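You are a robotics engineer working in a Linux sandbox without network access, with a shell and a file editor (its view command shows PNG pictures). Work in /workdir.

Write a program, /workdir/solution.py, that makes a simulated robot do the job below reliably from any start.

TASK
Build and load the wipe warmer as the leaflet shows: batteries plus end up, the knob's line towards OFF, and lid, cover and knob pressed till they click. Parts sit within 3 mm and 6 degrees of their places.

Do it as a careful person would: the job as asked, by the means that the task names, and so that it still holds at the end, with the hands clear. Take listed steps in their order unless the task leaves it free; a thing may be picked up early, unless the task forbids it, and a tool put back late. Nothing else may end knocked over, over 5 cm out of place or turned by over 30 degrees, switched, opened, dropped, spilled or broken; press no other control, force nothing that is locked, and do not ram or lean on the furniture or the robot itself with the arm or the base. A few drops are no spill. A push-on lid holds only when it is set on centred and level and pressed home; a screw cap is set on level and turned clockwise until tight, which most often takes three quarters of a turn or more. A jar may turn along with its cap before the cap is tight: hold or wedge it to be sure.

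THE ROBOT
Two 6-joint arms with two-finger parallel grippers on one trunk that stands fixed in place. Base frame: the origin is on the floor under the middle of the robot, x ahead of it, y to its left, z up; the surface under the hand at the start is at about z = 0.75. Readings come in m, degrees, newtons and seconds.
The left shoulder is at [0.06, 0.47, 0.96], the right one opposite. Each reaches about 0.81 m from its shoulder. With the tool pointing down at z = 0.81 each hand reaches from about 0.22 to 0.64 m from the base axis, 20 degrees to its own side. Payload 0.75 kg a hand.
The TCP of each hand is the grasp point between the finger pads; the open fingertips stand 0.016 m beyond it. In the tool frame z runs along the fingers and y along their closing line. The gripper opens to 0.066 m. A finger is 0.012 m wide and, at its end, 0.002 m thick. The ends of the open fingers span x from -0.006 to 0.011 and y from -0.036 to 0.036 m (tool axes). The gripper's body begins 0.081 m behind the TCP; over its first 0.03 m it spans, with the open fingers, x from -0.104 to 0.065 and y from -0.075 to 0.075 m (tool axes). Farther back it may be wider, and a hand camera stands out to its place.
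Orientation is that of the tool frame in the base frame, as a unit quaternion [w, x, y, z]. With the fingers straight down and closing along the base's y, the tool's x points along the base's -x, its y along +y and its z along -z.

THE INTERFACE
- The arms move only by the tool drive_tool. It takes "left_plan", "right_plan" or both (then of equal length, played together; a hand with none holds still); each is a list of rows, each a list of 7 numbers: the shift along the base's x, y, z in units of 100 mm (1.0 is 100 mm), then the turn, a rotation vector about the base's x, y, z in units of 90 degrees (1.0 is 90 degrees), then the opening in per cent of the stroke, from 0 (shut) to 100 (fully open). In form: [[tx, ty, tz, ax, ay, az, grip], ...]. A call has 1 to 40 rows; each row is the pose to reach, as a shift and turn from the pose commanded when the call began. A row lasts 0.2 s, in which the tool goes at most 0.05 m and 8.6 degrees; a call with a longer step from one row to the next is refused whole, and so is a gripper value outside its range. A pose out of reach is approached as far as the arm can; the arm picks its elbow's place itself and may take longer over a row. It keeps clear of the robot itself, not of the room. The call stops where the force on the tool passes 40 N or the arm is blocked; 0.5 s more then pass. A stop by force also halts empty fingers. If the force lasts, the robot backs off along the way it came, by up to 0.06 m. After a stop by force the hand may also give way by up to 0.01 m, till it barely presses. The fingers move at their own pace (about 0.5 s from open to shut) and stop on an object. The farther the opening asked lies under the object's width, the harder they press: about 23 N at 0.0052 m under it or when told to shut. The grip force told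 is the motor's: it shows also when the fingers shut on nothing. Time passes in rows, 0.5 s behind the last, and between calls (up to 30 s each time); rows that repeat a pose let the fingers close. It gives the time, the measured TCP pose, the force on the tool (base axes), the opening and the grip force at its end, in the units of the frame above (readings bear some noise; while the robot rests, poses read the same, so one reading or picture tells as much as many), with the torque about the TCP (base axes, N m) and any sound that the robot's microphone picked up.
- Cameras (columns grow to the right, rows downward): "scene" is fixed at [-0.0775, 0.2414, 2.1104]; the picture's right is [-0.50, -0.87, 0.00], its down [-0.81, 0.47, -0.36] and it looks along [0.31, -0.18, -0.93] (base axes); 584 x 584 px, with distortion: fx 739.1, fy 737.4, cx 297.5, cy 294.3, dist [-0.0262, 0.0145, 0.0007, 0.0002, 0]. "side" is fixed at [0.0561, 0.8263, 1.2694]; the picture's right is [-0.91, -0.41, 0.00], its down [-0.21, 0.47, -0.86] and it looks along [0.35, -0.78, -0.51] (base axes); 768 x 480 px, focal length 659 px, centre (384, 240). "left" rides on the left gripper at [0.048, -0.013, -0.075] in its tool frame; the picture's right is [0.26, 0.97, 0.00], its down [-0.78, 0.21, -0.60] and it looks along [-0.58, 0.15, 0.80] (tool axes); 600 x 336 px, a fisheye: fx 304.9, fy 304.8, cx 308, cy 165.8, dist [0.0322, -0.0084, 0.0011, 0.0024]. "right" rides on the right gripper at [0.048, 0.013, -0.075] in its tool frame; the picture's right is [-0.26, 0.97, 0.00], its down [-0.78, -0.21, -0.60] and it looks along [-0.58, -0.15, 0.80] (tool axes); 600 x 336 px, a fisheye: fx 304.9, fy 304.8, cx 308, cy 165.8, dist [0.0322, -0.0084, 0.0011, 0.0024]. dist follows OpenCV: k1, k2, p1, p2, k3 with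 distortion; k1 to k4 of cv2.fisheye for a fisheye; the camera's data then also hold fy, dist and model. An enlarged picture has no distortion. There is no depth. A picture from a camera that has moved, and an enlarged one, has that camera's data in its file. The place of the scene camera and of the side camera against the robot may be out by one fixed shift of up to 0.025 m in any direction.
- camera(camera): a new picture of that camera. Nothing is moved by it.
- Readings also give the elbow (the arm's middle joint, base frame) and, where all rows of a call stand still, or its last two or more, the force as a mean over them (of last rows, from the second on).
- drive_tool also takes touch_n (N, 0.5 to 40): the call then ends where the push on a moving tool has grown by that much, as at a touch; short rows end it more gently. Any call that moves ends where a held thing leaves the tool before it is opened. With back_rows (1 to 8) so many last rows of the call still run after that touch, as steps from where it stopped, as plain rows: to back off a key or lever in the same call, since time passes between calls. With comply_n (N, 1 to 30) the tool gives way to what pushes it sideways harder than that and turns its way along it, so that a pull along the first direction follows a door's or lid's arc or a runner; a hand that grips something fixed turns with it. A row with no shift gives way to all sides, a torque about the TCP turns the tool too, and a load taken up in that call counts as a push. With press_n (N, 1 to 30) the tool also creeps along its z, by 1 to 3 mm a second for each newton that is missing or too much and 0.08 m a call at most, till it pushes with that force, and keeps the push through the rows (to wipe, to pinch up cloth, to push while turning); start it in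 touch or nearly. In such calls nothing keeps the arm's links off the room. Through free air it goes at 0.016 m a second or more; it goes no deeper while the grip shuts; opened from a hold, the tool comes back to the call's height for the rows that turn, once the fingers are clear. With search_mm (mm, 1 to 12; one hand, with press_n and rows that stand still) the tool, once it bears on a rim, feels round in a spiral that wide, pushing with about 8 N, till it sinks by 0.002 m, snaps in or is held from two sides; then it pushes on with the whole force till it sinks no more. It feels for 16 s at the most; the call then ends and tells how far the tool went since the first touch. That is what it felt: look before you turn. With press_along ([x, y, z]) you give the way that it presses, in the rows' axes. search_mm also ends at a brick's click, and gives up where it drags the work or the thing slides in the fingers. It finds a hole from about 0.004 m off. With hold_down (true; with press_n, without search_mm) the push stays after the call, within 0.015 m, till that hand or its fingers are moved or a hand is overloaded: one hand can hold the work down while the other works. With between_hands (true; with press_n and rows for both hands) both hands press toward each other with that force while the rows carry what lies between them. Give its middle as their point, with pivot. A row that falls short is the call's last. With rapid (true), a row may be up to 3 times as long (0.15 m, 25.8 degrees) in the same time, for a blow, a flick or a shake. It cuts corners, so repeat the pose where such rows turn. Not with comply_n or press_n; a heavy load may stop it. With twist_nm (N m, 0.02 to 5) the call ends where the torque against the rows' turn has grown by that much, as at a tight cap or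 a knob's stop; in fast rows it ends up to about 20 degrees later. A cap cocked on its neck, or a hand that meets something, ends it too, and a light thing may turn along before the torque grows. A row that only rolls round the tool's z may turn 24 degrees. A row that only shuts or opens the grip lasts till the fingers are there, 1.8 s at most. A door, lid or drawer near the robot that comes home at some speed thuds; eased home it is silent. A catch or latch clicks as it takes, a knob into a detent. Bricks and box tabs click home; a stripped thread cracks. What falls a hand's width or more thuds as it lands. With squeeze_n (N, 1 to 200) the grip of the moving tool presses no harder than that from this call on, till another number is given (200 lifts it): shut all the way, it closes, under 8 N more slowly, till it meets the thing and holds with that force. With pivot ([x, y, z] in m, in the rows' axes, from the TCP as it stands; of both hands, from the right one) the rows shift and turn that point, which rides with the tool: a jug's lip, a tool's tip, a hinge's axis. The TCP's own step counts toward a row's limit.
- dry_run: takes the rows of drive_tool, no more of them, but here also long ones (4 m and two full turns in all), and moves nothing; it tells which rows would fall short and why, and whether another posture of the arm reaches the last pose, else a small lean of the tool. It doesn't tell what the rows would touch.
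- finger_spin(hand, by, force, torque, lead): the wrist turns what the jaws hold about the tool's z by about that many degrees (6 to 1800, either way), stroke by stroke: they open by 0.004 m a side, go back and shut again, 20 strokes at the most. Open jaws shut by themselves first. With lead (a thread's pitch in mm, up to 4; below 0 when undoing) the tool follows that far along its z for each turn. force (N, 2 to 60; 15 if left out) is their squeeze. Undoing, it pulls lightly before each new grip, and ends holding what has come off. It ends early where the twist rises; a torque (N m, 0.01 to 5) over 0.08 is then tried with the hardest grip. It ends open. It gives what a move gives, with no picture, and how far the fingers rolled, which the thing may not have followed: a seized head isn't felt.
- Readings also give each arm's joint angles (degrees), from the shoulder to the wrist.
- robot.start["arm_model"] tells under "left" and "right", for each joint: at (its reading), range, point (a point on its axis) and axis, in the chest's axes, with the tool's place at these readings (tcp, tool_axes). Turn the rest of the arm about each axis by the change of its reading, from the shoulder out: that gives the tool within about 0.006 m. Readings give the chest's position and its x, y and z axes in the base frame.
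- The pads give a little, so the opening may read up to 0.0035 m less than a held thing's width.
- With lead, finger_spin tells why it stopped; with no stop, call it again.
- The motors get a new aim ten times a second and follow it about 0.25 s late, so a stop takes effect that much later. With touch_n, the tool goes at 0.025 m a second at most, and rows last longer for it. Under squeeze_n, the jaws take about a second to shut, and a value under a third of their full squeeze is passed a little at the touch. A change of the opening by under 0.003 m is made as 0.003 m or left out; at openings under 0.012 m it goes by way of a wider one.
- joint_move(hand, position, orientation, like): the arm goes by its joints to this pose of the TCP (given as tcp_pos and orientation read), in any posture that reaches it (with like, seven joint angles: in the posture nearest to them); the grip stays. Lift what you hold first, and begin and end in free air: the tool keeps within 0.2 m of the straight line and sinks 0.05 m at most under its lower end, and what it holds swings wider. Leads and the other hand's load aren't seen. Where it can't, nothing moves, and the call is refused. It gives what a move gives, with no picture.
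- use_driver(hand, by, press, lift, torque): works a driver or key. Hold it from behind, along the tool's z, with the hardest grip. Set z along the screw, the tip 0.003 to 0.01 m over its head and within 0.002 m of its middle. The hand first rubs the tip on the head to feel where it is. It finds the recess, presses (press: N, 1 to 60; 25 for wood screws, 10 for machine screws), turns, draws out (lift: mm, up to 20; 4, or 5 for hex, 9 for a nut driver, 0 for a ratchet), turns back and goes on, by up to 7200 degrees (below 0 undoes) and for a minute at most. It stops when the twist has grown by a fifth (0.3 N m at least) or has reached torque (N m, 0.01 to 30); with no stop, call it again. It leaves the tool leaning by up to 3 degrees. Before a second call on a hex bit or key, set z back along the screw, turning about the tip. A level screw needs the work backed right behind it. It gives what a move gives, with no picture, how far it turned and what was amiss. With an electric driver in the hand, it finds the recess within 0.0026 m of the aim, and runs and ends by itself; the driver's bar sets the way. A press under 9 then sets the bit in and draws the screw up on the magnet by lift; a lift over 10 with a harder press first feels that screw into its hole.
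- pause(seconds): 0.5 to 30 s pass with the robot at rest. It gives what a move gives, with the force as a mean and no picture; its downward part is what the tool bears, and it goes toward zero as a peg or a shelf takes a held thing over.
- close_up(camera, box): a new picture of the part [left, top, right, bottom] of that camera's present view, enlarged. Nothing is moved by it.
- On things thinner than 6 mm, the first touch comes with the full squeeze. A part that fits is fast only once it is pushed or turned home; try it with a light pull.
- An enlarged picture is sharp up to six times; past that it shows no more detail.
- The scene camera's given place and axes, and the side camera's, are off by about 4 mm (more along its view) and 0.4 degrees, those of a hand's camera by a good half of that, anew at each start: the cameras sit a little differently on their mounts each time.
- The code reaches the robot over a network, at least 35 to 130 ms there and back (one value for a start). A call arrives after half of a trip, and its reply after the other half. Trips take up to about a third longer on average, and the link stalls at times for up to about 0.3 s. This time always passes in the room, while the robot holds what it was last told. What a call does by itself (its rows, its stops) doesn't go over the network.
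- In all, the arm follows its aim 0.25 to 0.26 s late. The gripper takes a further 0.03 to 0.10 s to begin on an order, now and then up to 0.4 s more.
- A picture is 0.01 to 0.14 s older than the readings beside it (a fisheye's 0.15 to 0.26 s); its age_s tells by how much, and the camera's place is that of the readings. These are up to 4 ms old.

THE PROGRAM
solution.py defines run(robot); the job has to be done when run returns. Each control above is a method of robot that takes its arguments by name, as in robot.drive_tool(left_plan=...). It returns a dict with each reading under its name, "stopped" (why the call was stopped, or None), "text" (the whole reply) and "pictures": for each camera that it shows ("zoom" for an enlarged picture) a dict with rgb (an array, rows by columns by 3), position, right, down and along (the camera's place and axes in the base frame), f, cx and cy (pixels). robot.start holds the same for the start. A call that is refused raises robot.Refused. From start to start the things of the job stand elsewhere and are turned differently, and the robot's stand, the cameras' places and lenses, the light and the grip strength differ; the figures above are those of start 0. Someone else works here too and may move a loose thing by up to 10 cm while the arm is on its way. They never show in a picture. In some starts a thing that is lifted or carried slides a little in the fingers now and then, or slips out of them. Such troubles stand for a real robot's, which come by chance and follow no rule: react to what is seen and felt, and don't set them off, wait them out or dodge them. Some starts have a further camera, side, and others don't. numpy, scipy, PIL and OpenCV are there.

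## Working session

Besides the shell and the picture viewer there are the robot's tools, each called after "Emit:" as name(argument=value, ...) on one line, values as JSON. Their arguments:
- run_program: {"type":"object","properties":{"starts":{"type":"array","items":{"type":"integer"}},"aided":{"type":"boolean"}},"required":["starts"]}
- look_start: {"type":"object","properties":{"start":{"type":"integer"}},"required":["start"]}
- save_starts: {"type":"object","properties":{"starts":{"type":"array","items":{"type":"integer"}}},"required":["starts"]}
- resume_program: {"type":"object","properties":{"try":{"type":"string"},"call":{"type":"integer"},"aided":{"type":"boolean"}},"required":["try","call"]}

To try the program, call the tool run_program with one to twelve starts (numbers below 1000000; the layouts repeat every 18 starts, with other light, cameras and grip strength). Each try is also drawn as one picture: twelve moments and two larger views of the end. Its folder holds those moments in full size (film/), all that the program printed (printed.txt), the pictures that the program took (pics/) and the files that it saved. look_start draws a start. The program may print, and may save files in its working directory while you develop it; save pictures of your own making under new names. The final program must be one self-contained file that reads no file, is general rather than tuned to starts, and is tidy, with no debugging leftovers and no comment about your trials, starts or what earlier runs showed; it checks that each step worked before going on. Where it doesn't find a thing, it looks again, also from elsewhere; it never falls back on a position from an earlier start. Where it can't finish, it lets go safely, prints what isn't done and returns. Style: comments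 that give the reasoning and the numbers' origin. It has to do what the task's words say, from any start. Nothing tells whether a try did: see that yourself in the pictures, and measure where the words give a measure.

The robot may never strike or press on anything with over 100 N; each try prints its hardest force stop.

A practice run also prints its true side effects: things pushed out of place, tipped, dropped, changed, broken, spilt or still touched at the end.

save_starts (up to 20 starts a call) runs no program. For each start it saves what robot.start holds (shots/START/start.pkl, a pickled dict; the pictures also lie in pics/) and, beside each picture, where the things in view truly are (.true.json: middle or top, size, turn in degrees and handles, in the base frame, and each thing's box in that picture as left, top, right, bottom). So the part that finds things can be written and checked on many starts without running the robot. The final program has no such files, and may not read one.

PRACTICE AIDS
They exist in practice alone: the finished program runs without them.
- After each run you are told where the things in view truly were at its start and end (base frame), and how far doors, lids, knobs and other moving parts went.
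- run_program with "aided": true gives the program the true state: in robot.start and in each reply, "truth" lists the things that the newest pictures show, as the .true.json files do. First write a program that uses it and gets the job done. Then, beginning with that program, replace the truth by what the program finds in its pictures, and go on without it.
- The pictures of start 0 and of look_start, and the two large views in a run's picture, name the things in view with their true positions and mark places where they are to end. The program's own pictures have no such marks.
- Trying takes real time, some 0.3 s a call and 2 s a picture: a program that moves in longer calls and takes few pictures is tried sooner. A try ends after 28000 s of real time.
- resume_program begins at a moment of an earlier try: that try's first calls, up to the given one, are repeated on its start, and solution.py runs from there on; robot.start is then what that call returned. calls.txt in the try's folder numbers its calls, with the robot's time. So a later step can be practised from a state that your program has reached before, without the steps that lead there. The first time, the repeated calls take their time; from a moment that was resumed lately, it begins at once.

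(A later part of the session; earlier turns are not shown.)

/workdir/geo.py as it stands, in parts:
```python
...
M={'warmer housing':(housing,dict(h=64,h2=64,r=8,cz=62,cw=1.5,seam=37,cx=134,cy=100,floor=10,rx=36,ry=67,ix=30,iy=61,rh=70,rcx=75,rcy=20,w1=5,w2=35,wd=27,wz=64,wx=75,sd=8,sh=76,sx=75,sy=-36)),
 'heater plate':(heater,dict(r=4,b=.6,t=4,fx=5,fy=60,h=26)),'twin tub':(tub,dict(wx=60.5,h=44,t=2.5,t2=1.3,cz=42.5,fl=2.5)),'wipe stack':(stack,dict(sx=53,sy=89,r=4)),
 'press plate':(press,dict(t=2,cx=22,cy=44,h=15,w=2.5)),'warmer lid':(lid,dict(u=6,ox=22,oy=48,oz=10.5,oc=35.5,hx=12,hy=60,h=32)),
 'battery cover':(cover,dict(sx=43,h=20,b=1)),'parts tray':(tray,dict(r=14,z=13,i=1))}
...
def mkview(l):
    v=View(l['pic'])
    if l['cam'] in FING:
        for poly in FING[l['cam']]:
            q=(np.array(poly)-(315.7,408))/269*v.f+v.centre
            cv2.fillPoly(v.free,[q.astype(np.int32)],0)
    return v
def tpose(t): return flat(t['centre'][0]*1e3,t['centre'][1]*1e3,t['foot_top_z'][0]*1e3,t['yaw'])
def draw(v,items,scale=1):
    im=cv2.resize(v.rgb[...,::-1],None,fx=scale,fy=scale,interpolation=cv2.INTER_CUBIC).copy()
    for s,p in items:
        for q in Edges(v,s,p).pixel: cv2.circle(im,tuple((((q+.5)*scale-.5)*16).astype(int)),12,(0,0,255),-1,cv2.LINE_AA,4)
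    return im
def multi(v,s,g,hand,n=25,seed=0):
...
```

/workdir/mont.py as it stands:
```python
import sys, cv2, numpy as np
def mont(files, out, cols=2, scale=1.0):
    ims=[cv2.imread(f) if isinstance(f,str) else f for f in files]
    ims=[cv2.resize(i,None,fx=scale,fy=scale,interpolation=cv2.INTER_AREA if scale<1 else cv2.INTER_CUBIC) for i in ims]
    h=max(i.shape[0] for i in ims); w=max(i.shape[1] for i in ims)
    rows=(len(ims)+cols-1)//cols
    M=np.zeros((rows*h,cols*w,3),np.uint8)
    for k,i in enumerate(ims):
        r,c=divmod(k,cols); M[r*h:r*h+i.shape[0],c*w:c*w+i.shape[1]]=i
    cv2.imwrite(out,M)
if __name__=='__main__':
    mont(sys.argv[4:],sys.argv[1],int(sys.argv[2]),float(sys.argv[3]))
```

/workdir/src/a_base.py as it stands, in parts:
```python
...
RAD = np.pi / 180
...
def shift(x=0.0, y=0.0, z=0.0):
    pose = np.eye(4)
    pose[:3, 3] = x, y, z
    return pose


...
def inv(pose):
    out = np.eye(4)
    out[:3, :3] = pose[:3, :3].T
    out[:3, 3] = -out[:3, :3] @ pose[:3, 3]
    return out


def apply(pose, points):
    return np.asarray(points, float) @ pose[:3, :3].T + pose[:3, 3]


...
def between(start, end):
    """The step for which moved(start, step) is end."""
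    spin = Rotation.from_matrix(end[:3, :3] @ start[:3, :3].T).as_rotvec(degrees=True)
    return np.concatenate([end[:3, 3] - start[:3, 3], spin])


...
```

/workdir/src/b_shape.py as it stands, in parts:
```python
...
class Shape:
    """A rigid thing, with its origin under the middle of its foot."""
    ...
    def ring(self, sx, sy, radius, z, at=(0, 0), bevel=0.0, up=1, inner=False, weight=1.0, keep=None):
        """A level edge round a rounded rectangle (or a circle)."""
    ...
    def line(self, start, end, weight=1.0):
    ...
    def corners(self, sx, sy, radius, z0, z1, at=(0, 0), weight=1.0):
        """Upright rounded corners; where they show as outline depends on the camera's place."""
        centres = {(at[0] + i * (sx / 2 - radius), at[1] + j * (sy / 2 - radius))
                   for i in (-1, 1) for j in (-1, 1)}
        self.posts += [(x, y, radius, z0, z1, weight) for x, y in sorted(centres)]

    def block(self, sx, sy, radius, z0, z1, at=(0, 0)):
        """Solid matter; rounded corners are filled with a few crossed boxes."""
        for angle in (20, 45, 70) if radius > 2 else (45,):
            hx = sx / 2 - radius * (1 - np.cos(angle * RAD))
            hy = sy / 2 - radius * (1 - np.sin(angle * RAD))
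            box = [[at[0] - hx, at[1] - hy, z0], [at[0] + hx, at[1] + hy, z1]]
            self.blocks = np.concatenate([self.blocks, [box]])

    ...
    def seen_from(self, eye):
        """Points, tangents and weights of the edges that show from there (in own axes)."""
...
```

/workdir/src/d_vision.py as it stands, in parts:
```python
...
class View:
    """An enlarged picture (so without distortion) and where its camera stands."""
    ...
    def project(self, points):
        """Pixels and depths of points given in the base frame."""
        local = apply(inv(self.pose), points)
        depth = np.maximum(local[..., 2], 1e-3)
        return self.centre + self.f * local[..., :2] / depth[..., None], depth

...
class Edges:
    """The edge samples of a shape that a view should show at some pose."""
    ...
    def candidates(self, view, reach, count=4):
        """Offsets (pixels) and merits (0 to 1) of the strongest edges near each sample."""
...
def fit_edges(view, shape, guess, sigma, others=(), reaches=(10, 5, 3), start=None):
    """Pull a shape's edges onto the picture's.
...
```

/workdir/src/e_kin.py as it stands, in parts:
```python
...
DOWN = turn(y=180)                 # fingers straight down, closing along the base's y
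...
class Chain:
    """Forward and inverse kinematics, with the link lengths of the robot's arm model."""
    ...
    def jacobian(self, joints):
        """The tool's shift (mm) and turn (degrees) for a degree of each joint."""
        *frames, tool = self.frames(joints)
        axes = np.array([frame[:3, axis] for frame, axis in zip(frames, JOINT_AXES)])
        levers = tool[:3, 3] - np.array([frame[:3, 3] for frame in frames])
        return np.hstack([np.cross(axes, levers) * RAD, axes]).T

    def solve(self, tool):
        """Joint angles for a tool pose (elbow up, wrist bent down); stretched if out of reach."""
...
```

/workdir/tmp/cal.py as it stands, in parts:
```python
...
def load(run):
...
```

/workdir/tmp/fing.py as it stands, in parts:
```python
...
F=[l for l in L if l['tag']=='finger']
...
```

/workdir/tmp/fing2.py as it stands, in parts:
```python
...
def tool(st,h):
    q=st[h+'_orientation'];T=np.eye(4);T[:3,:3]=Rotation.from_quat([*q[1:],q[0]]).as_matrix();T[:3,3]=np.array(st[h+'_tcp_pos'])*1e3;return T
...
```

```bash
cd /workdir
export OMP_NUM_THREADS=1 && cat > tmp/fing3.py <<'E'
exec(open('/workdir/tmp/fing.py').read().split('for s in (2,5,10)')[0])
import sys; sys.path.insert(0,'.')
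from mont import mont
P={3:{1:dict(knee=(672,333),rt=(745,342))},4:{1:dict(knee=(602,321),rt=(672,326),r2=(720,360),rf=(735,420),r3=(733,478))},10:{-1:dict(knee=(135,335),rt=(0,345))},11:{-1:dict(knee=(222,320),rt=(100,335),r2=(55,370),rf=(35,450))}}
for i,d in P.items():
    l=F[i];v=View(l['pic']);C=shift(*-np.array([-1.7,2.4,2] if i<7 else [1.3,1.1,-4.2]))@inv(tool(l))@v.pose;w=l['state'][l['cam']+'_grip_width']*500
    for sg,dd in d.items():
        for k,p in dd.items():
            px=(np.array(p)+.5)/2-.5+(110,280);r=C[:3,:3]@np.r_[(px-v.centre)/v.f,1]
            n=np.array([0,sg,.11]); t=(w+.11*16-n@C[:3,3])/(n@r); print(i,k,C[:3,3]+t*r-(0,sg*w,0))
l=F[4];v=View(l['pic']);C=shift(1.7,-2.4,-2)@inv(tool(l))@v.pose
for p in ((80,190),(0,235),(353,260)):
    px=(np.array(p)+.5)/2-.5+(110,280);r=C[:3,:3]@np.r_[(px-v.centre)/v.f,1]; print(C[:3,3]+r*(-44-C[2,3])/r[2]+(0,6.5,0))
L=pickle.load(open('runs/006_start0/log.pkl','rb'))
ims=[L[2]['pic']['rgb'][...,::-1],L[12]['pic']['rgb'][...,::-1],L[0]['pic']['rgb'][...,::-1]]
L=pickle.load(open('runs/004_start0/log.pkl','rb'))
print([(i,l['tag'],l['cam']) for i,l in enumerate(L)])
L=pickle.load(open('runs/005_start5/log.pkl','rb'))
ims+=[L[i]['pic']['rgb'][...,::-1] for i in (54,57,28)]
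mont([cv2.resize(i,(600,600)) for i in ims],'tmp/a.png',3,.9)
E
python3 tmp/fing3.py
```

```text
3 knee [ 20.8   6.1 -39. ]
3 rt [ 26.5   6.8 -45.4]
4 knee [ 20.5   6.1 -39.3]
4 rt [ 27.    6.8 -46.2]
4 r2 [ 28.7   7.4 -51.3]
4 rf [ 26.9   7.8 -55. ]
4 r3 [ 24.2   8.1 -57.6]
10 knee [ 19.9  -6.  -38.3]
10 rt [ 28.2  -6.9 -46.9]
11 knee [ 19.1  -5.9 -37.6]
11 rt [ 27.8  -7.  -47.5]
11 r2 [ 28.8  -7.4 -51.2]
11 rf [ 26.7  -7.8 -55. ]
[ 26.4 -26.3 -44. ]
[ 20.7 -32.5 -44. ]
[ 25.2  -6.2 -44. ]
[(0, 'scene', 'scene'), (1, 'warmer housing', 'scene'), (2, 'heater plate', 'scene'), (3, 'twin tub', 'scene'), (4, 'wipe stack', 'scene'), (5, 'press plate', 'scene'), (6, 'wipe stack', 'scene'), (7, 'press plate', 'scene'), (8, 'battery', 'scene'), (9, 'battery', 'scene'), (10, 'warmer lid', 'scene'), (11, 'battery cover', 'scene'), (12, 'heat knob', 'scene'), (13, 'parts tray', 'scene'), (14, 'parts tray', 'scene'), (15, 'warmer housing', 'side'), (16, 'heater plate', 'side'), (17, 'twin tub', 'side'), (18, 'wipe stack', 'side'), (19, 'press plate', 'side'), (20, 'wipe stack', 'side'), (21, 'press plate', 'side'), (22, 'battery', 'side'), (23, 'battery', 'side'), (24, 'warmer lid', 'side'), (25, 'battery cover', 'side'), (26, 'heat knob', 'side'), (27, 'warmer housing', 'left'), (28, 'warmer housing', 'left'), (29, 'warmer housing', 'left'), (30, 'warmer housing', 'left'), (31, 'warmer housing', 'left'), (32, 'warmer housing', 'left'), (33, 'warmer housing', 'left'), (34, 'warmer housing', 'left'), (35, 'warmer housing', 'left'), (36, 'warmer housing', 'left'), (37, 'warmer housing', 'left'), (38, 'warmer housing', 'left'), (39, 'heater plate', 'left'), (40, 'heater plate', 'left'), (41, 'heater plate', 'left'), (42, 'heater plate', 'left'), (43, 'twin tub', 'left'), (44, 'twin tub',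 'left'), (45, 'twin tub', 'left'), (46, 'twin tub', 'left'), (47, 'wipe stack', 'left'), (48, 'wipe stack', 'left'), (49, 'wipe stack', 'left'), (50, 'wipe stack', 'left'), (51, 'wipe stack', 'left'), (52, 'wipe stack', 'left'), (53, 'wipe stack', 'left'), (54, 'wipe stack', 'left'), (55, 'warmer housing', 'right'), (56, 'warmer housing', 'right'), (57, 'warmer housing', 'right'), (58, 'warmer housing', 'right'), (59, 'warmer housing', 'right'), (60, 'warmer housing', 'right'), (61, 'warmer housing', 'right'), (62, 'warmer housing', 'right'), (63, 'warmer housing', 'right'), (64, 'warmer housing', 'right'), (65, 'warmer housing', 'right'), (66, 'warmer housing', 'right'), (67, 'press plate', 'right'), (68, 'press plate', 'right'), (69, 'press plate', 'right'), (70, 'press plate', 'right'), (71, 'press plate', 'right'), (72, 'press plate', 'right'), (73, 'press plate', 'right'), (74, 'press plate', 'right'), (75, 'battery', 'right'), (76, 'battery', 'right'), (77, 'battery', 'right'), (78, 'battery', 'right'), (79, 'battery', 'right'), (80, 'battery', 'right'), (81, 'battery', 'right'), (82, 'battery', 'right'), (83, 'warmer lid', 'right'), (84, 'warmer lid', 'right'), (85, 'warmer lid', 'right'), (86, 'warmer lid', 'right'), (87, 'battery cover', 'right'), (88, 'battery cover', 'right'), (89, 'battery cover', 'right'), (90, 'battery cover', 'right'), (91, 'heat knob', 'right'), (92, 'heat knob', 'right'), (93, 'heat knob', 'right'), (94, 'heat knob', 'right')]
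```

View /workdir/tmp/a.png

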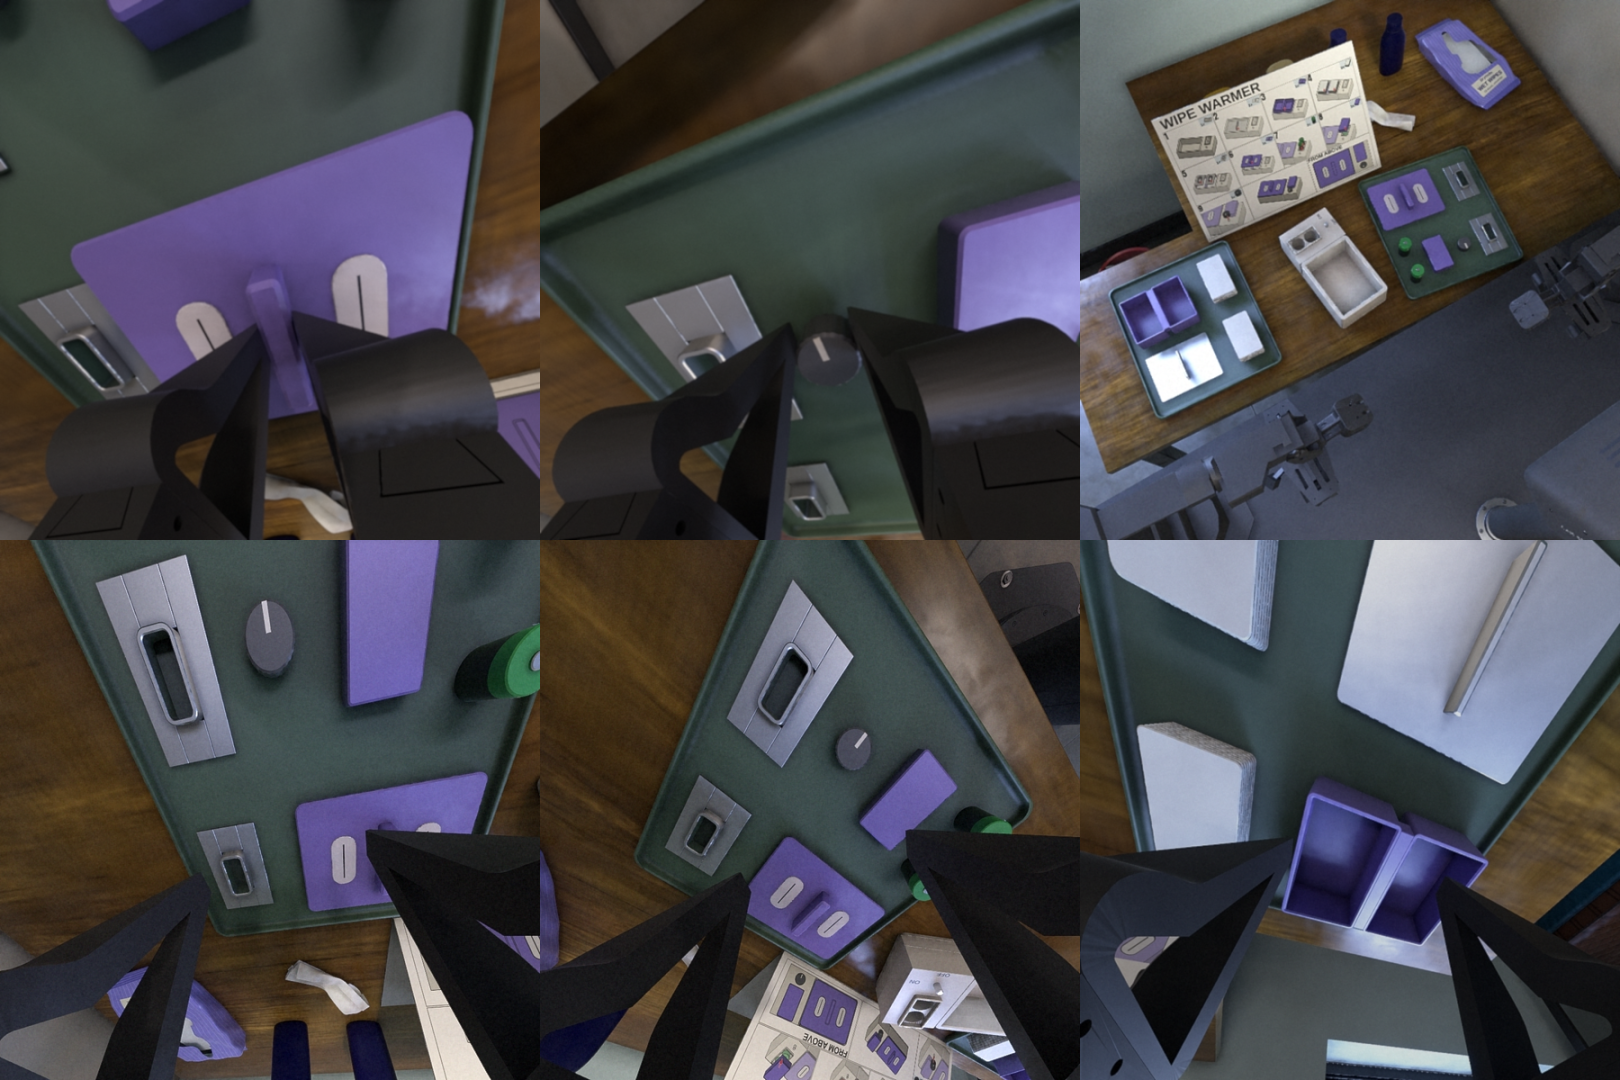

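```bash
cd /workdir && export OMP_NUM_THREADS=1 && cat tmp/fit1.py && python3 - <<'E'
import sys; sys.path.insert(0,'.')
from geo import *
from mont import mont
L=pickle.load(open('runs/004_start0/log.pkl','rb'))
ims=[(255*(L[i]['pic']['rgb'][...,::-1]/255.)**.6).astype(np.uint8) for i in (76,78,80,92,94,22)]
mont([cv2.resize(i,(600,600)) for i in ims],'tmp/a.png',3,.8)
print([t for t in L[0]['truth'] if t['name'] in('battery','heat knob','wipe warmer leaflet')])
E
```

```text
import sys; sys.path.insert(0,'.')
from geo import *
from mont import mont
import time
R={}
for run in sys.argv[1:]:
    L=pickle.load(open(f'runs/{run}/log.pkl','rb')); T=[t for t in pickle.load(open('truth18.pkl','rb'))[int(run.split('start')[1])%18] if t['name'] in M]
    out=[]
    for i,l in enumerate(L):
        if l['tag'] not in M: continue
        v=mkview(l); hand=l['cam'] in FING
        if hand and v.f>300: 
            if out and out[-1]['i']==i-1:
                s=M[l['tag']][0](NS(**M[l['tag']][1])); f=fit_edges(v,s,out[-1]['pose'],[1,1,1,.3,.3,.3],reaches=(6,3))
                out.append(dict(i=i,name=l['tag'],pose=f.pose,score=f.score,support=f.support,cam=l['cam'],t=out[-1]['t'],same=True))
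            continue
        c=[t for t in T if t['name']==l['tag']]
        t=min(c,key=lambda t: norm(tpose(t)[:2,3]-v.pose[:2,3]) if hand else norm(v.project(tpose(t)[:3,3])[0]-v.size/2))
        s=M[t['name']][0](NS(**M[t['name']][1]))
        f=multi(v,s,tpose(t),hand,n=14 if hand else 40)
        out.append(dict(i=i,name=l['tag'],pose=f.pose,score=f.score,support=f.support,cam=l['cam'],t=t,same=False))
    pickle.dump(out,open(f'runs/{run}/fits.pkl','wb'))
    print(run,' '.join('%d%s%s:%.2f'%(o['i'],o['cam'][0],o['name'].split()[-1][:2],o['score']) for o in out if not o['same']))
[{'name': 'battery', 'centre': [0.281, -0.139, 0.779], 'size': [0.026, 0.026, 0.05], 'yaw': -98.0, 'tilt': 0, 'foot_top_z': [0.754, 0.804]}, {'name': 'battery', 'centre': [0.345, -0.148, 0.779], 'size': [0.026, 0.026, 0.05], 'yaw': -98.0, 'tilt': 0, 'foot_top_z': [0.754, 0.804]}, {'name': 'heat knob', 'centre': [0.292, -0.267, 0.763], 'size': [0.028, 0.028, 0.018], 'yaw': -98.0, 'tilt': 0, 'foot_top_z': [0.754, 0.772]}]
```

View /workdir/tmp/a.png

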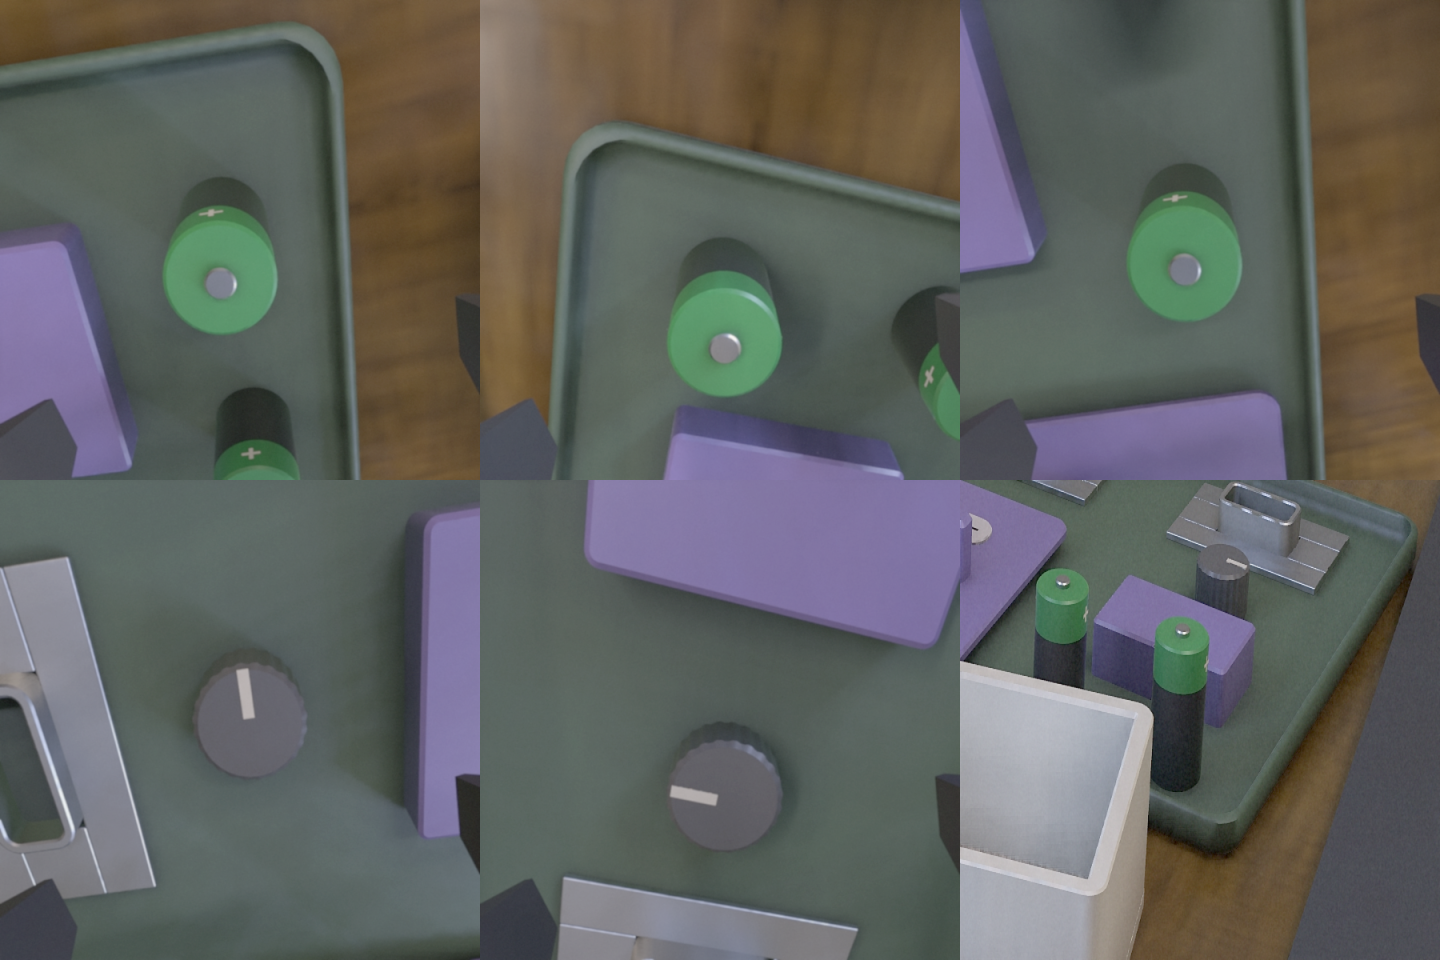

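```bash
cd /workdir && export OMP_NUM_THREADS=1 && cat >> geo.py <<'E'
def battery(p):
    s=Shape((26,26,50),1.5)
    s.ring(26,26,13,p.h,bevel=p.b); s.ring(26,26,13,p.g,up=0); s.ring(26,26,13,0,up=-1,bevel=p.b); s.corners(26,26,13,1,47); s.block(25.6,25.6,12.8,0,p.h-.1)
    s.step=1.; s.ring(p.d,p.d,p.d/2,50,bevel=.5)
    return s
def knob(p):
    s=Shape((28,28,18),1.5)
    s.ring(p.d,p.d,p.d/2,p.h); s.ring(p.d0,p.d0,p.d0/2,0,up=-1); s.corners(p.dm,p.dm,p.dm/2,1,16); s.block(p.d-.4,p.d-.4,p.d/2-.2,0,p.h-.1)
    s.step=.8
    for k in (-1,1): s.line((k*p.w,-p.r0,p.h+.1),(k*p.w,-p.r1,p.h+.1))
    for r in (p.r0,p.r1): s.line((-1.2,-r,p.h+.1),(1.2,-r,p.h+.1))
    return s
M['battery']=(battery,dict(h=48.5,b=.7,g=34,d=7)); M['heat knob']=(knob,dict(d=26,h=18,d0=27.6,dm=27,w=1.3,r0=2,r1=12.5))
E
cat > tmp/fit2.py <<'E'
import sys; sys.path.insert(0,'.')
from geo import *
from mont import mont
from scipy.spatial import cKDTree
OB={'battery':[],'heat knob':[]}
for run,idx in (('004_start0',range(75,95)),('005_start5',range(53,59)),('005_start2',range(53,59)),('005_start10',range(53,59))):
    L=pickle.load(open(f'runs/{run}/log.pkl','rb')); T=pickle.load(open('truth18.pkl','rb'))[int(run.split('start')[1])%18]
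    O=tpose([t for t in T if t['name']=='heat knob'][0]); S=Shape((1,1,1))
    for t in T:
        if t['name'] in('press plate','warmer lid','battery cover'):
            s=M[t['name']][0](NS(**M[t['name']][1])); d=(inv(O)@tpose(t))[:3,3]; e=s.edges.copy(); e[:,:3]+=d; S.edges=np.vstack([S.edges,e]); S.blocks=np.concatenate([S.blocks,s.blocks+d])
    for i in idx:
        v=mkview(L[i])
        if v.f<300: f=multi(v,S,O,True,14); C=O@inv(f.pose); print(i,round(f.score,2),end='; ')
        if f.score<.6: continue
        v.pose=C@v.pose
        for t in T:
            if t['name'] in OB:
                s=M[t['name']][0](NS(**M[t['name']][1])); g=fit_edges(v,s,tpose(t),[3,3,.3,.1,.1,3],reaches=(10,5,3))
                if g.score>.5 and g.support>20: OB[t['name']].append([g.pose,v,tpose(t)])
ims=[]
for name,obs in OB.items():
    fn,P=M[name]; P=dict(P); keys=list(P)
    for it in range(7):
        s0=fn(NS(**P)); sk=[fn(NS(**{**P,k:P[k]+.03})) for k in keys]
        H=np.eye(len(keys))*.5; b=np.zeros(len(keys)); rs=[]
        for ob in obs:
            pose,v,t=ob
            pose=ob[0]=fit_edges(v,s0,t,[3,3,.1,.05,.05,3],reaches=(6,3),start=pose).pose
            e=Edges(v,s0,pose); off,mer=e.candidates(v,6); wd=2 if it<3 else 1
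            pull=mer*np.exp(-.5*(off/wd)**2); tot=pull.sum(1); r=(pull*off).sum(1)/np.maximum(tot,1e-9); w=e.weight*tot/(tot+.25)
            pts=apply(pose,e.own); px,dep=v.project(pts)
            slope=np.column_stack([e.across*v.f,-((px-v.centre)*e.across).sum(1)])/dep[:,None]@v.pose[:3,:3].T
            J=np.hstack([slope,np.cross(pts-pose[:3,3],slope)*RAD])
            eye=apply(inv(pose),v.pose[:3,3]); K=[]
            for s in sk:
                q=s.seen_from(eye)[0]; d,ix=cKDTree(q).query(e.own); dv=(q[ix]-e.own)*(d<.06)[:,None]/.03
                K.append(((dv@pose[:3,:3].T)*slope).sum(1))
            K=np.array(K).T
            A=J.T@(w[:,None]*J)+np.diag(1/np.array([9,9,.4,.1,.1,3])**2.); B=J.T@(w[:,None]*K)
            H+=K.T@(w[:,None]*K)-B.T@np.linalg.solve(A,B); b+=K.T@(w*r)-B.T@np.linalg.solve(A,J.T@(w*r)); rs.append(np.sqrt((w*r*r).sum()/w.sum()))
        for k,x in zip(keys,np.linalg.solve(H,b)): P[k]+=x*1.2
    print(name,len(obs),'rms %.2f'%np.mean(rs),' '.join('%s=%.2f'%(k,P[k]) for k in keys))
    for pose,v,t in obs[::max(1,len(obs)//10)][:10]:
        c=v.project(apply(pose,[0,0,s0.size[2]/2]))[0]; im=cv2.copyMakeBorder(draw(v,[(s0,pose)],2),300,300,300,300,0); x,y=(c*2+300).astype(int); im=im[y-150:y+150,x-150:x+150]
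        if im.shape[:2]==(300,300): ims.append(im)
mont(ims,'tmp/a.png',5,.9)
E
python3 tmp/fit2.py
```

```text
75 0.91; 77 0.94; 79 0.92; 81 0.94; 83 0.92; 85 0.93; 87 0.91; 89 0.92; 91 0.88; 93 0.88; 53 0.95; 54 0.92; 55 0.95; 56 0.93; 57 0.95; 58 0.92; 53 0.92; 54 0.89; 55 0.95; 56 0.87; 57 0.92; 58 0.91; 53 0.96; 54 0.94; 55 0.96; 56 0.94; 57 0.93; 58 0.94; battery 51 rms 0.62 h=47.17 b=0.29 g=33.80 d=7.00
heat knob 28 rms 0.68 d=26.08 h=16.99 d0=29.00 dm=27.09 w=1.50 r0=1.68 r1=13.24
```

View /workdir/tmp/a.png

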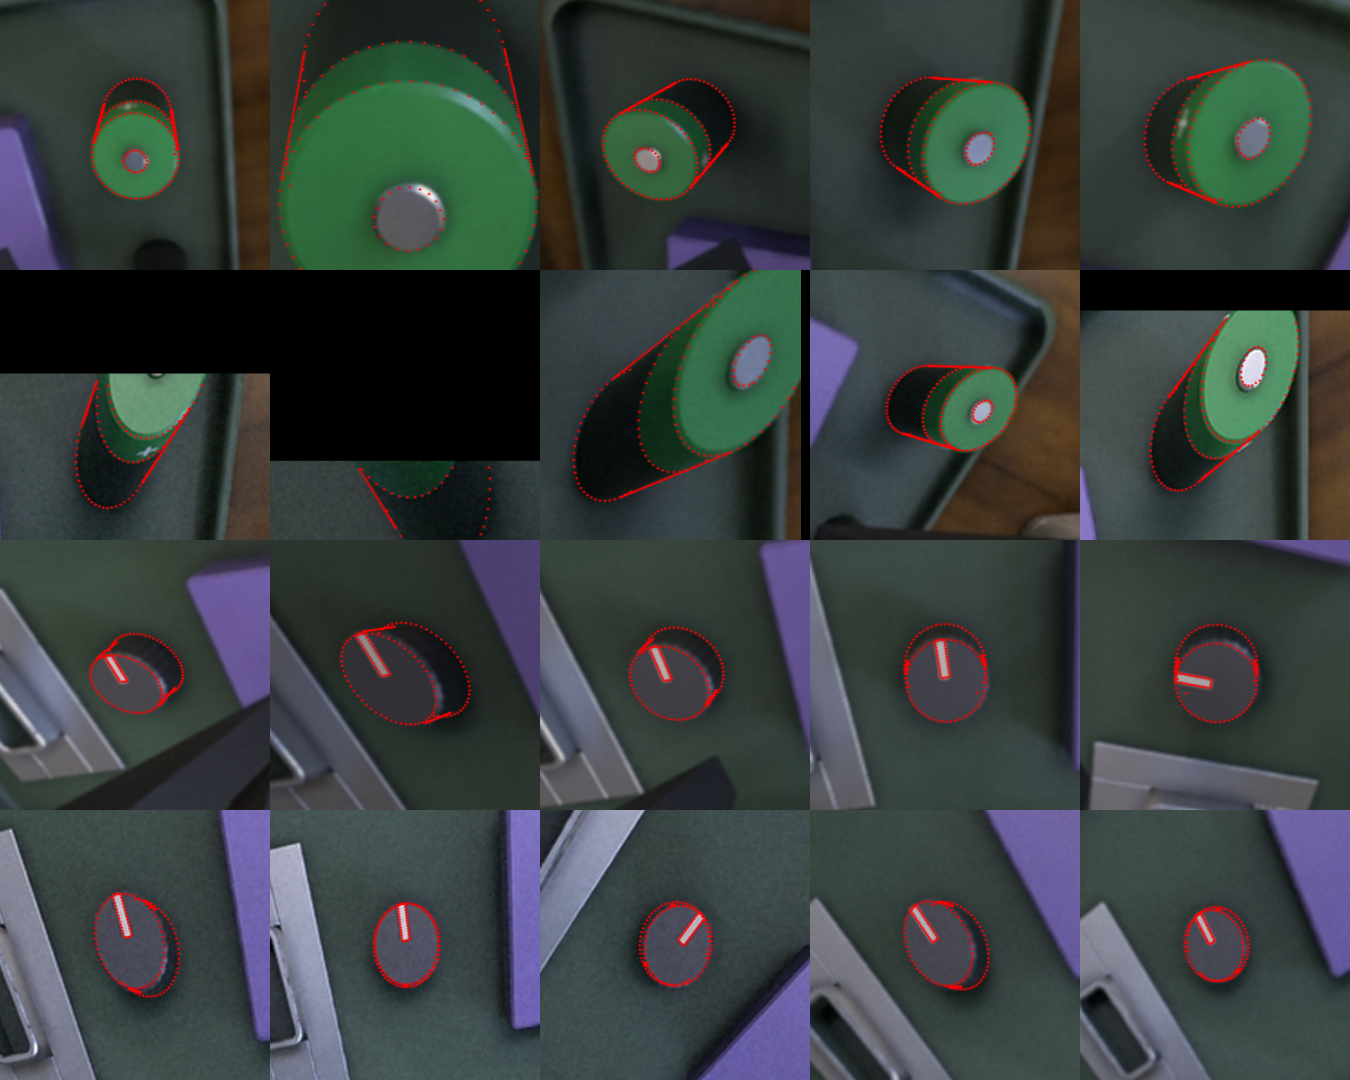

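```bash
cd /workdir
cat src/a_base.py src/e_kin.py > solution.py && cat >> solution.py <<'E'
import pickle
def run(robot):
    np.set_printoptions(precision=2,suppress=True,linewidth=200)
    log=[]
    for h,sg,xy in (('left',1,(330,115)),('right',-1,(400,-85))):
        ch=Chain(robot.start,h)
        st={'cmd':shift(330,250*sg,950)@DOWN}
        r=robot.joint_move(hand=h,position=[.33,.25*sg,.95],orientation=[0,0,1,0])
        def go(qs,tag,**kw):
            Ts=[ch.tool(q) for q in qs]
            rows=[[*map(float,between(st['cmd'],T)/[100,100,100,90,90,90]),0] for T in Ts]
            r=robot.drive_tool(**{h+'_plan':rows},**kw); st['cmd']=Ts[-1]; st['q']=qs[-1]
            log.append(dict(h=h,tag=tag,qc=qs[-1],q=np.array(r[h+'_joint angles'])[[0,1,3,4,5,6]]*ch.signs,p=np.array(r[h+'_tcp_pos'])*1e3,o=r[h+'_orientation'],F=np.r_[r[h+'_wrist_force'],r[h+'_wrist_torque']],t=r['t'],text=r['text']))
            l=log[-1]; print(tag,l['q']-l['qc'],l['p'],l['F'],r['stopped'],[x for x in r['text'].split('\n') if not x.startswith(('left','right','chest','t:'))])
        def to(q,tag,n=5): go(list(np.linspace(st['q'],q,n+1)[1:])+[q],tag)
        st['q']=ch.solve(st['cmd'])
        to(ch.solve(shift(*xy,900)@DOWN),'big',8)
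        q0=ch.solve(shift(*xy,790)@DOWN);to(q0,'big')
        q0=ch.solve(shift(*xy,760)@DOWN);to(q0,'touch'); q0=log[-1]['q']
        J=ch.jacobian(q0)[:3]*1e-3/RAD
        K=np.array([100,120,120,30,40,10])
        for F in ((0,0,4),(0,0,8),(0,0,12),(0,0,16),(0,0,20),(4,0,20),(-4,0,20),(0,4,20),(0,-4,20),(0,0,20),(0,0,12),(0,0,6),(0,0,0)):
            to(q0-J.T@np.array(F)/K/RAD,str(F),3)
        if sg<0:
            go([q0]*15,'press',press_n=15); go([q0]*3,'still')
            go([q0]*3,'search',press_n=10,search_mm=4); go([q0]*3,'still')
        to(ch.solve(shift(*xy,900)@DOWN),'big',8)
        to(ch.solve(shift(300,300*sg,1000)@DOWN),'big',12)
    pickle.dump((log,{k:v for k,v in robot.start.items() if k!='pictures'}),open('log.pkl','wb'))
E
```

```text
(no output)
```

Emit:
run_program(starts=[0], aided=true)

```text
start 0: the program ran to its end; ended at 71 s after 42 calls; force stops 2, the hardest at 47 N; side effects: none; picture: runs/009_start0/film.png
truly, at the start (base frame, m): warmer housing middle [0.378, 0.006, 0.788], turned 6.0 degrees; heater plate middle [0.353, 0.368, 0.767], turned -93.0 degrees; twin tub middle [0.473, 0.359, 0.776], turned 89.0 degrees; wipe stack middle [0.345, 0.236, 0.769], turned -93.0 degrees; press plate middle [0.288, -0.33, 0.761], turned -98.0 degrees; wipe stack middle [0.485, 0.228, 0.769], turned -93.0 degrees; press plate middle [0.426, -0.35, 0.761], turned -98.0 degrees; battery middle [0.281, -0.139, 0.779], turned -98.0 degrees; battery middle [0.345, -0.148, 0.779], turned -98.0 degrees; warmer lid middle [0.448, -0.216, 0.77], turned -98.0 degrees; battery cover middle [0.301, -0.204, 0.764], turned -98.0 degrees; heat knob middle [0.292, -0.267, 0.763], turned -98.0 degrees; parts tray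 middle [0.42, 0.314, 0.757], turned -93.0 degrees; parts tray middle [0.37, -0.253, 0.757], turned -98.0 degrees; wipe warmer leaflet middle [0.658, -0.01, 0.883], turned -94.0 degrees
truly, at the end (base frame, m): warmer housing middle [0.379, 0.007, 0.788], turned 6.0 degrees; heater plate middle [0.353, 0.368, 0.767], turned -93.0 degrees; twin tub middle [0.473, 0.359, 0.776], turned 89.0 degrees; wipe stack middle [0.345, 0.236, 0.769], turned -93.0 degrees; press plate middle [0.288, -0.33, 0.761], turned -98.0 degrees; wipe stack middle [0.485, 0.228, 0.769], turned -93.0 degrees; press plate middle [0.426, -0.35, 0.761], turned -98.0 degrees; battery middle [0.281, -0.139, 0.779], turned -98.0 degrees; battery middle [0.345, -0.148, 0.779], turned -98.0 degrees; warmer lid middle [0.448, -0.216, 0.77], turned -98.0 degrees; battery cover middle [0.301, -0.204, 0.764], turned -98.0 degrees; heat knob middle [0.292, -0.267, 0.763], turned -98.0 degrees; parts tray middle [0.37, -0.253, 0.757], turned -98.0 degrees; parts tray middle [0.42, 0.314, 0.757], turned -93.0 degrees; wet wipe middle [0.659, -0.288, 0.759], its own corners [[0.671, -0.269, 0.756], [0.707, -0.249, 0.753], [0.607, -0.331, 0.772], [0.615, -0.344, 0.75]], 27% lying open; wipe warmer leaflet middle [0.658, -0.01, 0.883], turned -94.0 degrees
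truly, parts that move: yellow bottle lid turns from 0 (shut) to 150 (open) degrees: -0 at the start, -0 to -0 on the way, -0 at the end
e readings are from after the stop); the commanded pose is now the measured one']
(4, 0, 20) [-0.47 -5.13 -2.87 -0.28 -0.1  -0.1 ] [396.  -87.1 765.7] [ 4.8   4.1   3.7  -0.03  0.01  0.07] None ['stops so far: 2, the hardest at 47 N']
(-4, 0, 20) [ 0.07 -4.64 -2.36  0.56  0.62 -0.2 ] [409.6 -92.1 767.4] [-4.2  -2.1   0.6   0.    0.04 -0.05] None ['stops so far: 2, the hardest at 47 N']
(0, 4, 20) [-0.02 -5.16 -2.92  0.16  0.21 -0.2 ] [405.9 -97.4 765.7] [ 3.    3.8   1.3   0.06 -0.02 -0.01] None ['stops so far: 2, the hardest at 47 N']
(0, -4, 20) [-0.28 -4.61 -2.31  0.12  0.11 -0.1 ] [399.6 -79.6 767.5] [ 0.8  -0.1  -0.6   0.    0.05  0.06] None ['stops so far: 2, the hardest at 47 N']
(0, 0, 20) [ 0.2  -4.88 -2.71  0.39  0.06 -0.2 ] [400.5 -85.3 767. ] [ 2.4   2.1   0.    0.01 -0.01 -0.06] None ['stops so far: 2, the hardest at 47 N']
(0, 0, 12) [ 0.2  -3.23 -2.75  0.19  0.54 -0.2 ] [404.2 -82.  773.8] [-0.4   0.   -2.6   0.02  0.06 -0.07] None ['stops so far: 2, the hardest at 47 N']
(0, 0, 6) [ 0.2  -2.57 -3.82  0.1   0.82 -0.1 ] [412.7 -72.7 790.2] [ 1.7   2.7  -2.3  -0.06  0.04 -0.04] None ['stops so far: 2, the hardest at 47 N']
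(0, 0, 0) [ 0.2 -1.8 -4.6  0.1  1.1 -0.2] [419.  -65.6 803.8] [-0.2  -0.5  -2.1   0.05 -0.05 -0.01] None ['stops so far: 2, the hardest at 47 N']
press [-1.4  2.1 -6.  -0.2 -3.1 -0.6] [438.8 -68.1 775.1] [ -6.6  -13.2   10.6    0.54   0.11   0.28] None ['stops so far: 2, the hardest at 47 N']
still [-1.4  2.1 -6.  -0.2 -3.1 -0.6] [438.8 -68.1 775.1] [ -6.1  -12.9   12.1    0.53   0.17   0.26] None ['stops so far: 2, the hardest at 47 N']
search [-1.6  1.8 -3.4  0.4 -6.4 -3.8] [435.9 -70.8 766.1] [-1.2  -1.    4.2   0.    0.1  -0.02] stopped in row 3 (right hand): it sank and bears again, or is held from two sides; the commanded pose is now the measured one ['the right tool went since the first touch: [-0.0026, -0.0024, -0.0089]', 'stops so far: 2, the hardest at 47 N', 'stopped in row 3 (right hand): it sank and bears again, or is held from two sides; the commanded pose is now the measured one']
still [-1.6  1.8 -3.4  0.4 -6.4 -3.8] [435.9 -70.8 766.1] [-1.8  -0.4   3.7   0.02  0.06  0.05] None ['stops so far: 2, the hardest at 47 N']
big [-1.85  4.68 -5.49  0.4  -5.39 -3.85] [438.4 -67.2 886.8] [-1.2  -1.2  -3.5   0.01 -0.06  0.03] None ['stops so far: 2, the hardest at 47 N']
big [-1.41  3.25 -4.39  2.6  -6.66 -4.11] [ 337.5 -273.4 1007.5] [ 3.5   3.7   0.4  -0.01 -0.05 -0.06] None ['stops so far: 2, the hardest at 47 N']
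```

```bash
cd /workdir && cat runs/009_start0/printed.txt | sed 's/None \[\]//; s/  */ /g'
```

```text
big [ 0.24 0.28 1.05 0.2 -0.03 0.44] [328. 121.4 892.6] [-3.4 4.4 0.1 0.04 0.1 -0.05] 
big [ 0.14 0.69 -0.44 -0. 0.24 0.24] [331.2 115.8 786.5] [ 0.9 -0.9 2. 0.07 -0.02 -0.06] 
touch [ 0.14 -0.42 -0.21 -0. 1.13 0.24] [330.9 116.3 764. ] [-2.6 6. 15.6 0.11 0.08 0.04] 
(0, 0, 4) [ 0. -0.85 -0.42 0. 0.01 0. ] [330.9 116.4 764. ] [ 1.3 0.9 18.8 0.09 0.01 -0.03] 
(0, 0, 8) [ 0. -1.7 -0.84 0. 0.02 0. ] [330.8 116.5 764. ] [-0.9 1.1 22.7 -0.08 -0.08 0.03] 
(0, 0, 12) [ 0.1 -2.55 -1.36 -0.1 0.13 0.1 ] [330.9 116.5 764. ] [-2.8 3.1 29.6 -0.09 -0.07 0.04] 
(0, 0, 16) [ 0.1 -3.4 -1.78 -0.1 0.14 0.1 ] [331. 116.5 764.1] [ 0. -0.3 38.8 0.02 0.03 0.08] 
(0, 0, 20) [-0.1 -4.15 -2.3 -0.2 0.35 0.1 ] [329.7 115.4 764.5] [-0.9 0. 0.6 -0.08 -0.01 0.06] stopped in row 3 (left hand): the force on the tool passed its limit at 42 N (the readings are from after the stop); the commanded pose is now the measured one ['stops so far: 1, the hardest at 42 N', 'stopped in row 3 (left hand): the force on the tool passed its limit at 42 N (the readings are from after the stop); the commanded pose is now the measured one']
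(4, 0, 20) [ 0.71 -4.38 -2.66 0.5 -0.35 0.1 ] [329. 116. 764.] [ 4.5 -3.1 1.6 -0.03 -0.1 -0.03] None ['stops so far: 1, the hardest at 42 N']
(-4, 0, 20) [ 0.09 -3.92 -2.13 -0.5 0.35 0.2 ] [339.4 117.6 765.6] [-1.9 2.3 -0.1 0.06 0.03 0.09] None ['stops so far: 1, the hardest at 42 N']
(0, 4, 20) [ 0.52 -3.85 -2.09 -0.01 -0.04 0. ] [332.5 109.1 765.9] [-0.9 1. -0.7 0. -0.01 -0.01] None ['stops so far: 1, the hardest at 42 N']
(0, -4, 20) [-0.52 -4.55 -2.81 -0.49 -0.56 0.3 ] [330.9 117.9 764.1] [ 3.7 -7.7 2.3 -0.06 0.08 -0.06] None ['stops so far: 1, the hardest at 42 N']
(0, 0, 20) [ 0.1 -4.25 -2.2 0.2 0.15 -0.1 ] [331.6 117.2 764.2] [ 0. 1.8 0.7 0.04 0.07 -0.01] None ['stops so far: 1, the hardest at 42 N']
(0, 0, 12) [ 0.1 -2.95 -2.16 -0.1 0.23 0. ] [335. 111.4 770.8] [ 0.3 -0.3 -3.7 0.07 0.04 0.08] None ['stops so far: 1, the hardest at 42 N']
(0, 0, 6) [ 0.1 -2.37 -2.93 0. 0.71 0. ] [341.2 103.6 781.7] [-0.6 0.5 -2.9 -0.02 -0.06 -0.01] None ['stops so far: 1, the hardest at 42 N']
(0, 0, 0) [ 0.1 -1.8 -3.1 -0.1 0.3 0. ] [346.7 96.4 791.4] [ 0. 0.4 -3.1 -0.04 -0.01 -0.01] None ['stops so far: 1, the hardest at 42 N']
big [ 0.14 0.78 -6.95 -0.1 1.57 0.04] [349.1 91. 928.6] [ 0.8 -0.3 -1.5 0.07 0.03 0.03] None ['stops so far: 1, the hardest at 42 N']
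big [-0.39 1.85 -9.87 -2.4 2.02 -0.19] [ 324.5 270.4 1042.3] [ 2.4 -3.5 1.3 0.01 -0.1 0.08] None ['stops so far: 1, the hardest at 42 N']
big [-0.45 0.38 1.11 0. -0.09 -0.55] [399.5 -91.9 891.4] [-4.8 -5.3 -0.2 0.04 -0.02 0. ] None ['stops so far: 1, the hardest at 42 N']
big [-0.35 0.28 0.21 0. 0.01 -0.35] [401.1 -88.8 786.8] [ 0.4 0.4 1.9 -0.02 0.04 0. ] None ['stops so far: 1, the hardest at 42 N']
touch [-0.35 -0.61 0. -0.1 1.21 -0.25] [400.7 -88.7 765.6] [-3.7 -4.4 16.4 -0.21 0.3 0.08] None ['stops so far: 1, the hardest at 42 N']
(0, 0, 4) [ 0. -0.88 -0.58 0.1 0.21 -0.2 ] [400.7 -88.8 765.7] [-2.8 -2.1 17.1 0.03 0.07 0. ] None ['stops so far: 1, the hardest at 42 N']
(0, 0, 8) [ 0. -1.85 -1.07 0.1 0.22 -0.2 ] [400.8 -88.8 765.6] [-0.7 -1.3 24.8 0. 0.23 0. ] None ['stops so far: 1, the hardest at 42 N']
(0, 0, 12) [ 0. -2.83 -1.55 0.19 0.24 -0.2 ] [400.9 -88.9 765.6] [-1.4 -1.5 30. -0.05 0.12 0.03] None ['stops so far: 1, the hardest at 42 N']
(0, 0, 16) [ 0. -3.81 -2.03 0.19 0.25 -0.2 ] [401. -88.9 765.6] [ 1.8 -0.6 38. -0.02 0.3 -0.02] None ['stops so far: 1, the hardest at 42 N']
(0, 0, 20) [ 0.3 -4.78 -2.61 -0.01 0.06 -0.1 ] [399.9 -86. 765.9] [ 0.3 0.4 0.4 0.03 0.02 -0.01] stopped in row 2 (right hand): the force on the tool passed its limit at 47 N (the readings are from after the stop); the commanded pose is now the measured one ['stops so far: 2, the hardest at 47 N', 'stopped in row 2 (right hand): the force on the tool passed its limit at 47 N (the readings are from after the stop); the commanded pose is now the measured one']
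(4, 0, 20) [-0.47 -5.13 -2.87 -0.28 -0.1 -0.1 ] [396. -87.1 765.7] [ 4.8 4.1 3.7 -0.03 0.01 0.07] None ['stops so far: 2, the hardest at 47 N']
(-4, 0, 20) [ 0.07 -4.64 -2.36 0.56 0.62 -0.2 ] [409.6 -92.1 767.4] [-4.2 -2.1 0.6 0. 0.04 -0.05] None ['stops so far: 2, the hardest at 47 N']
(0, 4, 20) [-0.02 -5.16 -2.92 0.16 0.21 -0.2 ] [405.9 -97.4 765.7] [ 3. 3.8 1.3 0.06 -0.02 -0.01] None ['stops so far: 2, the hardest at 47 N']
(0, -4, 20) [-0.28 -4.61 -2.31 0.12 0.11 -0.1 ] [399.6 -79.6 767.5] [ 0.8 -0.1 -0.6 0. 0.05 0.06] None ['stops so far: 2, the hardest at 47 N']
(0, 0, 20) [ 0.2 -4.88 -2.71 0.39 0.06 -0.2 ] [400.5 -85.3 767. ] [ 2.4 2.1 0. 0.01 -0.01 -0.06] None ['stops so far: 2, the hardest at 47 N']
(0, 0, 12) [ 0.2 -3.23 -2.75 0.19 0.54 -0.2 ] [404.2 -82. 773.8] [-0.4 0. -2.6 0.02 0.06 -0.07] None ['stops so far: 2, the hardest at 47 N']
(0, 0, 6) [ 0.2 -2.57 -3.82 0.1 0.82 -0.1 ] [412.7 -72.7 790.2] [ 1.7 2.7 -2.3 -0.06 0.04 -0.04] None ['stops so far: 2, the hardest at 47 N']
(0, 0, 0) [ 0.2 -1.8 -4.6 0.1 1.1 -0.2] [419. -65.6 803.8] [-0.2 -0.5 -2.1 0.05 -0.05 -0.01] None ['stops so far: 2, the hardest at 47 N']
press [-1.4 2.1 -6. -0.2 -3.1 -0.6] [438.8 -68.1 775.1] [ -6.6 -13.2 10.6 0.54 0.11 0.28] None ['stops so far: 2, the hardest at 47 N']
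still [-1.4 2.1 -6. -0.2 -3.1 -0.6] [438.8 -68.1 775.1] [ -6.1 -12.9 12.1 0.53 0.17 0.26] None ['stops so far: 2, the hardest at 47 N']
search [-1.6 1.8 -3.4 0.4 -6.4 -3.8] [435.9 -70.8 766.1] [-1.2 -1. 4.2 0. 0.1 -0.02] stopped in row 3 (right hand): it sank and bears again, or is held from two sides; the commanded pose is now the measured one ['the right tool went since the first touch: [-0.0026, -0.0024, -0.0089]', 'stops so far: 2, the hardest at 47 N', 'stopped in row 3 (right hand): it sank and bears again, or is held from two sides; the commanded pose is now the measured one']
still [-1.6 1.8 -3.4 0.4 -6.4 -3.8] [435.9 -70.8 766.1] [-1.8 -0.4 3.7 0.02 0.06 0.05] None ['stops so far: 2, the hardest at 47 N']
big [-1.85 4.68 -5.49 0.4 -5.39 -3.85] [438.4 -67.2 886.8] [-1.2 -1.2 -3.5 0.01 -0.06 0.03] None ['stops so far: 2, the hardest at 47 N']
big [-1.41 3.25 -4.39 2.6 -6.66 -4.11] [ 337.5 -273.4 1007.5] [ 3.5 3.7 0.4 -0.01 -0.05 -0.06] None ['stops so far: 2, the hardest at 47 N']
```

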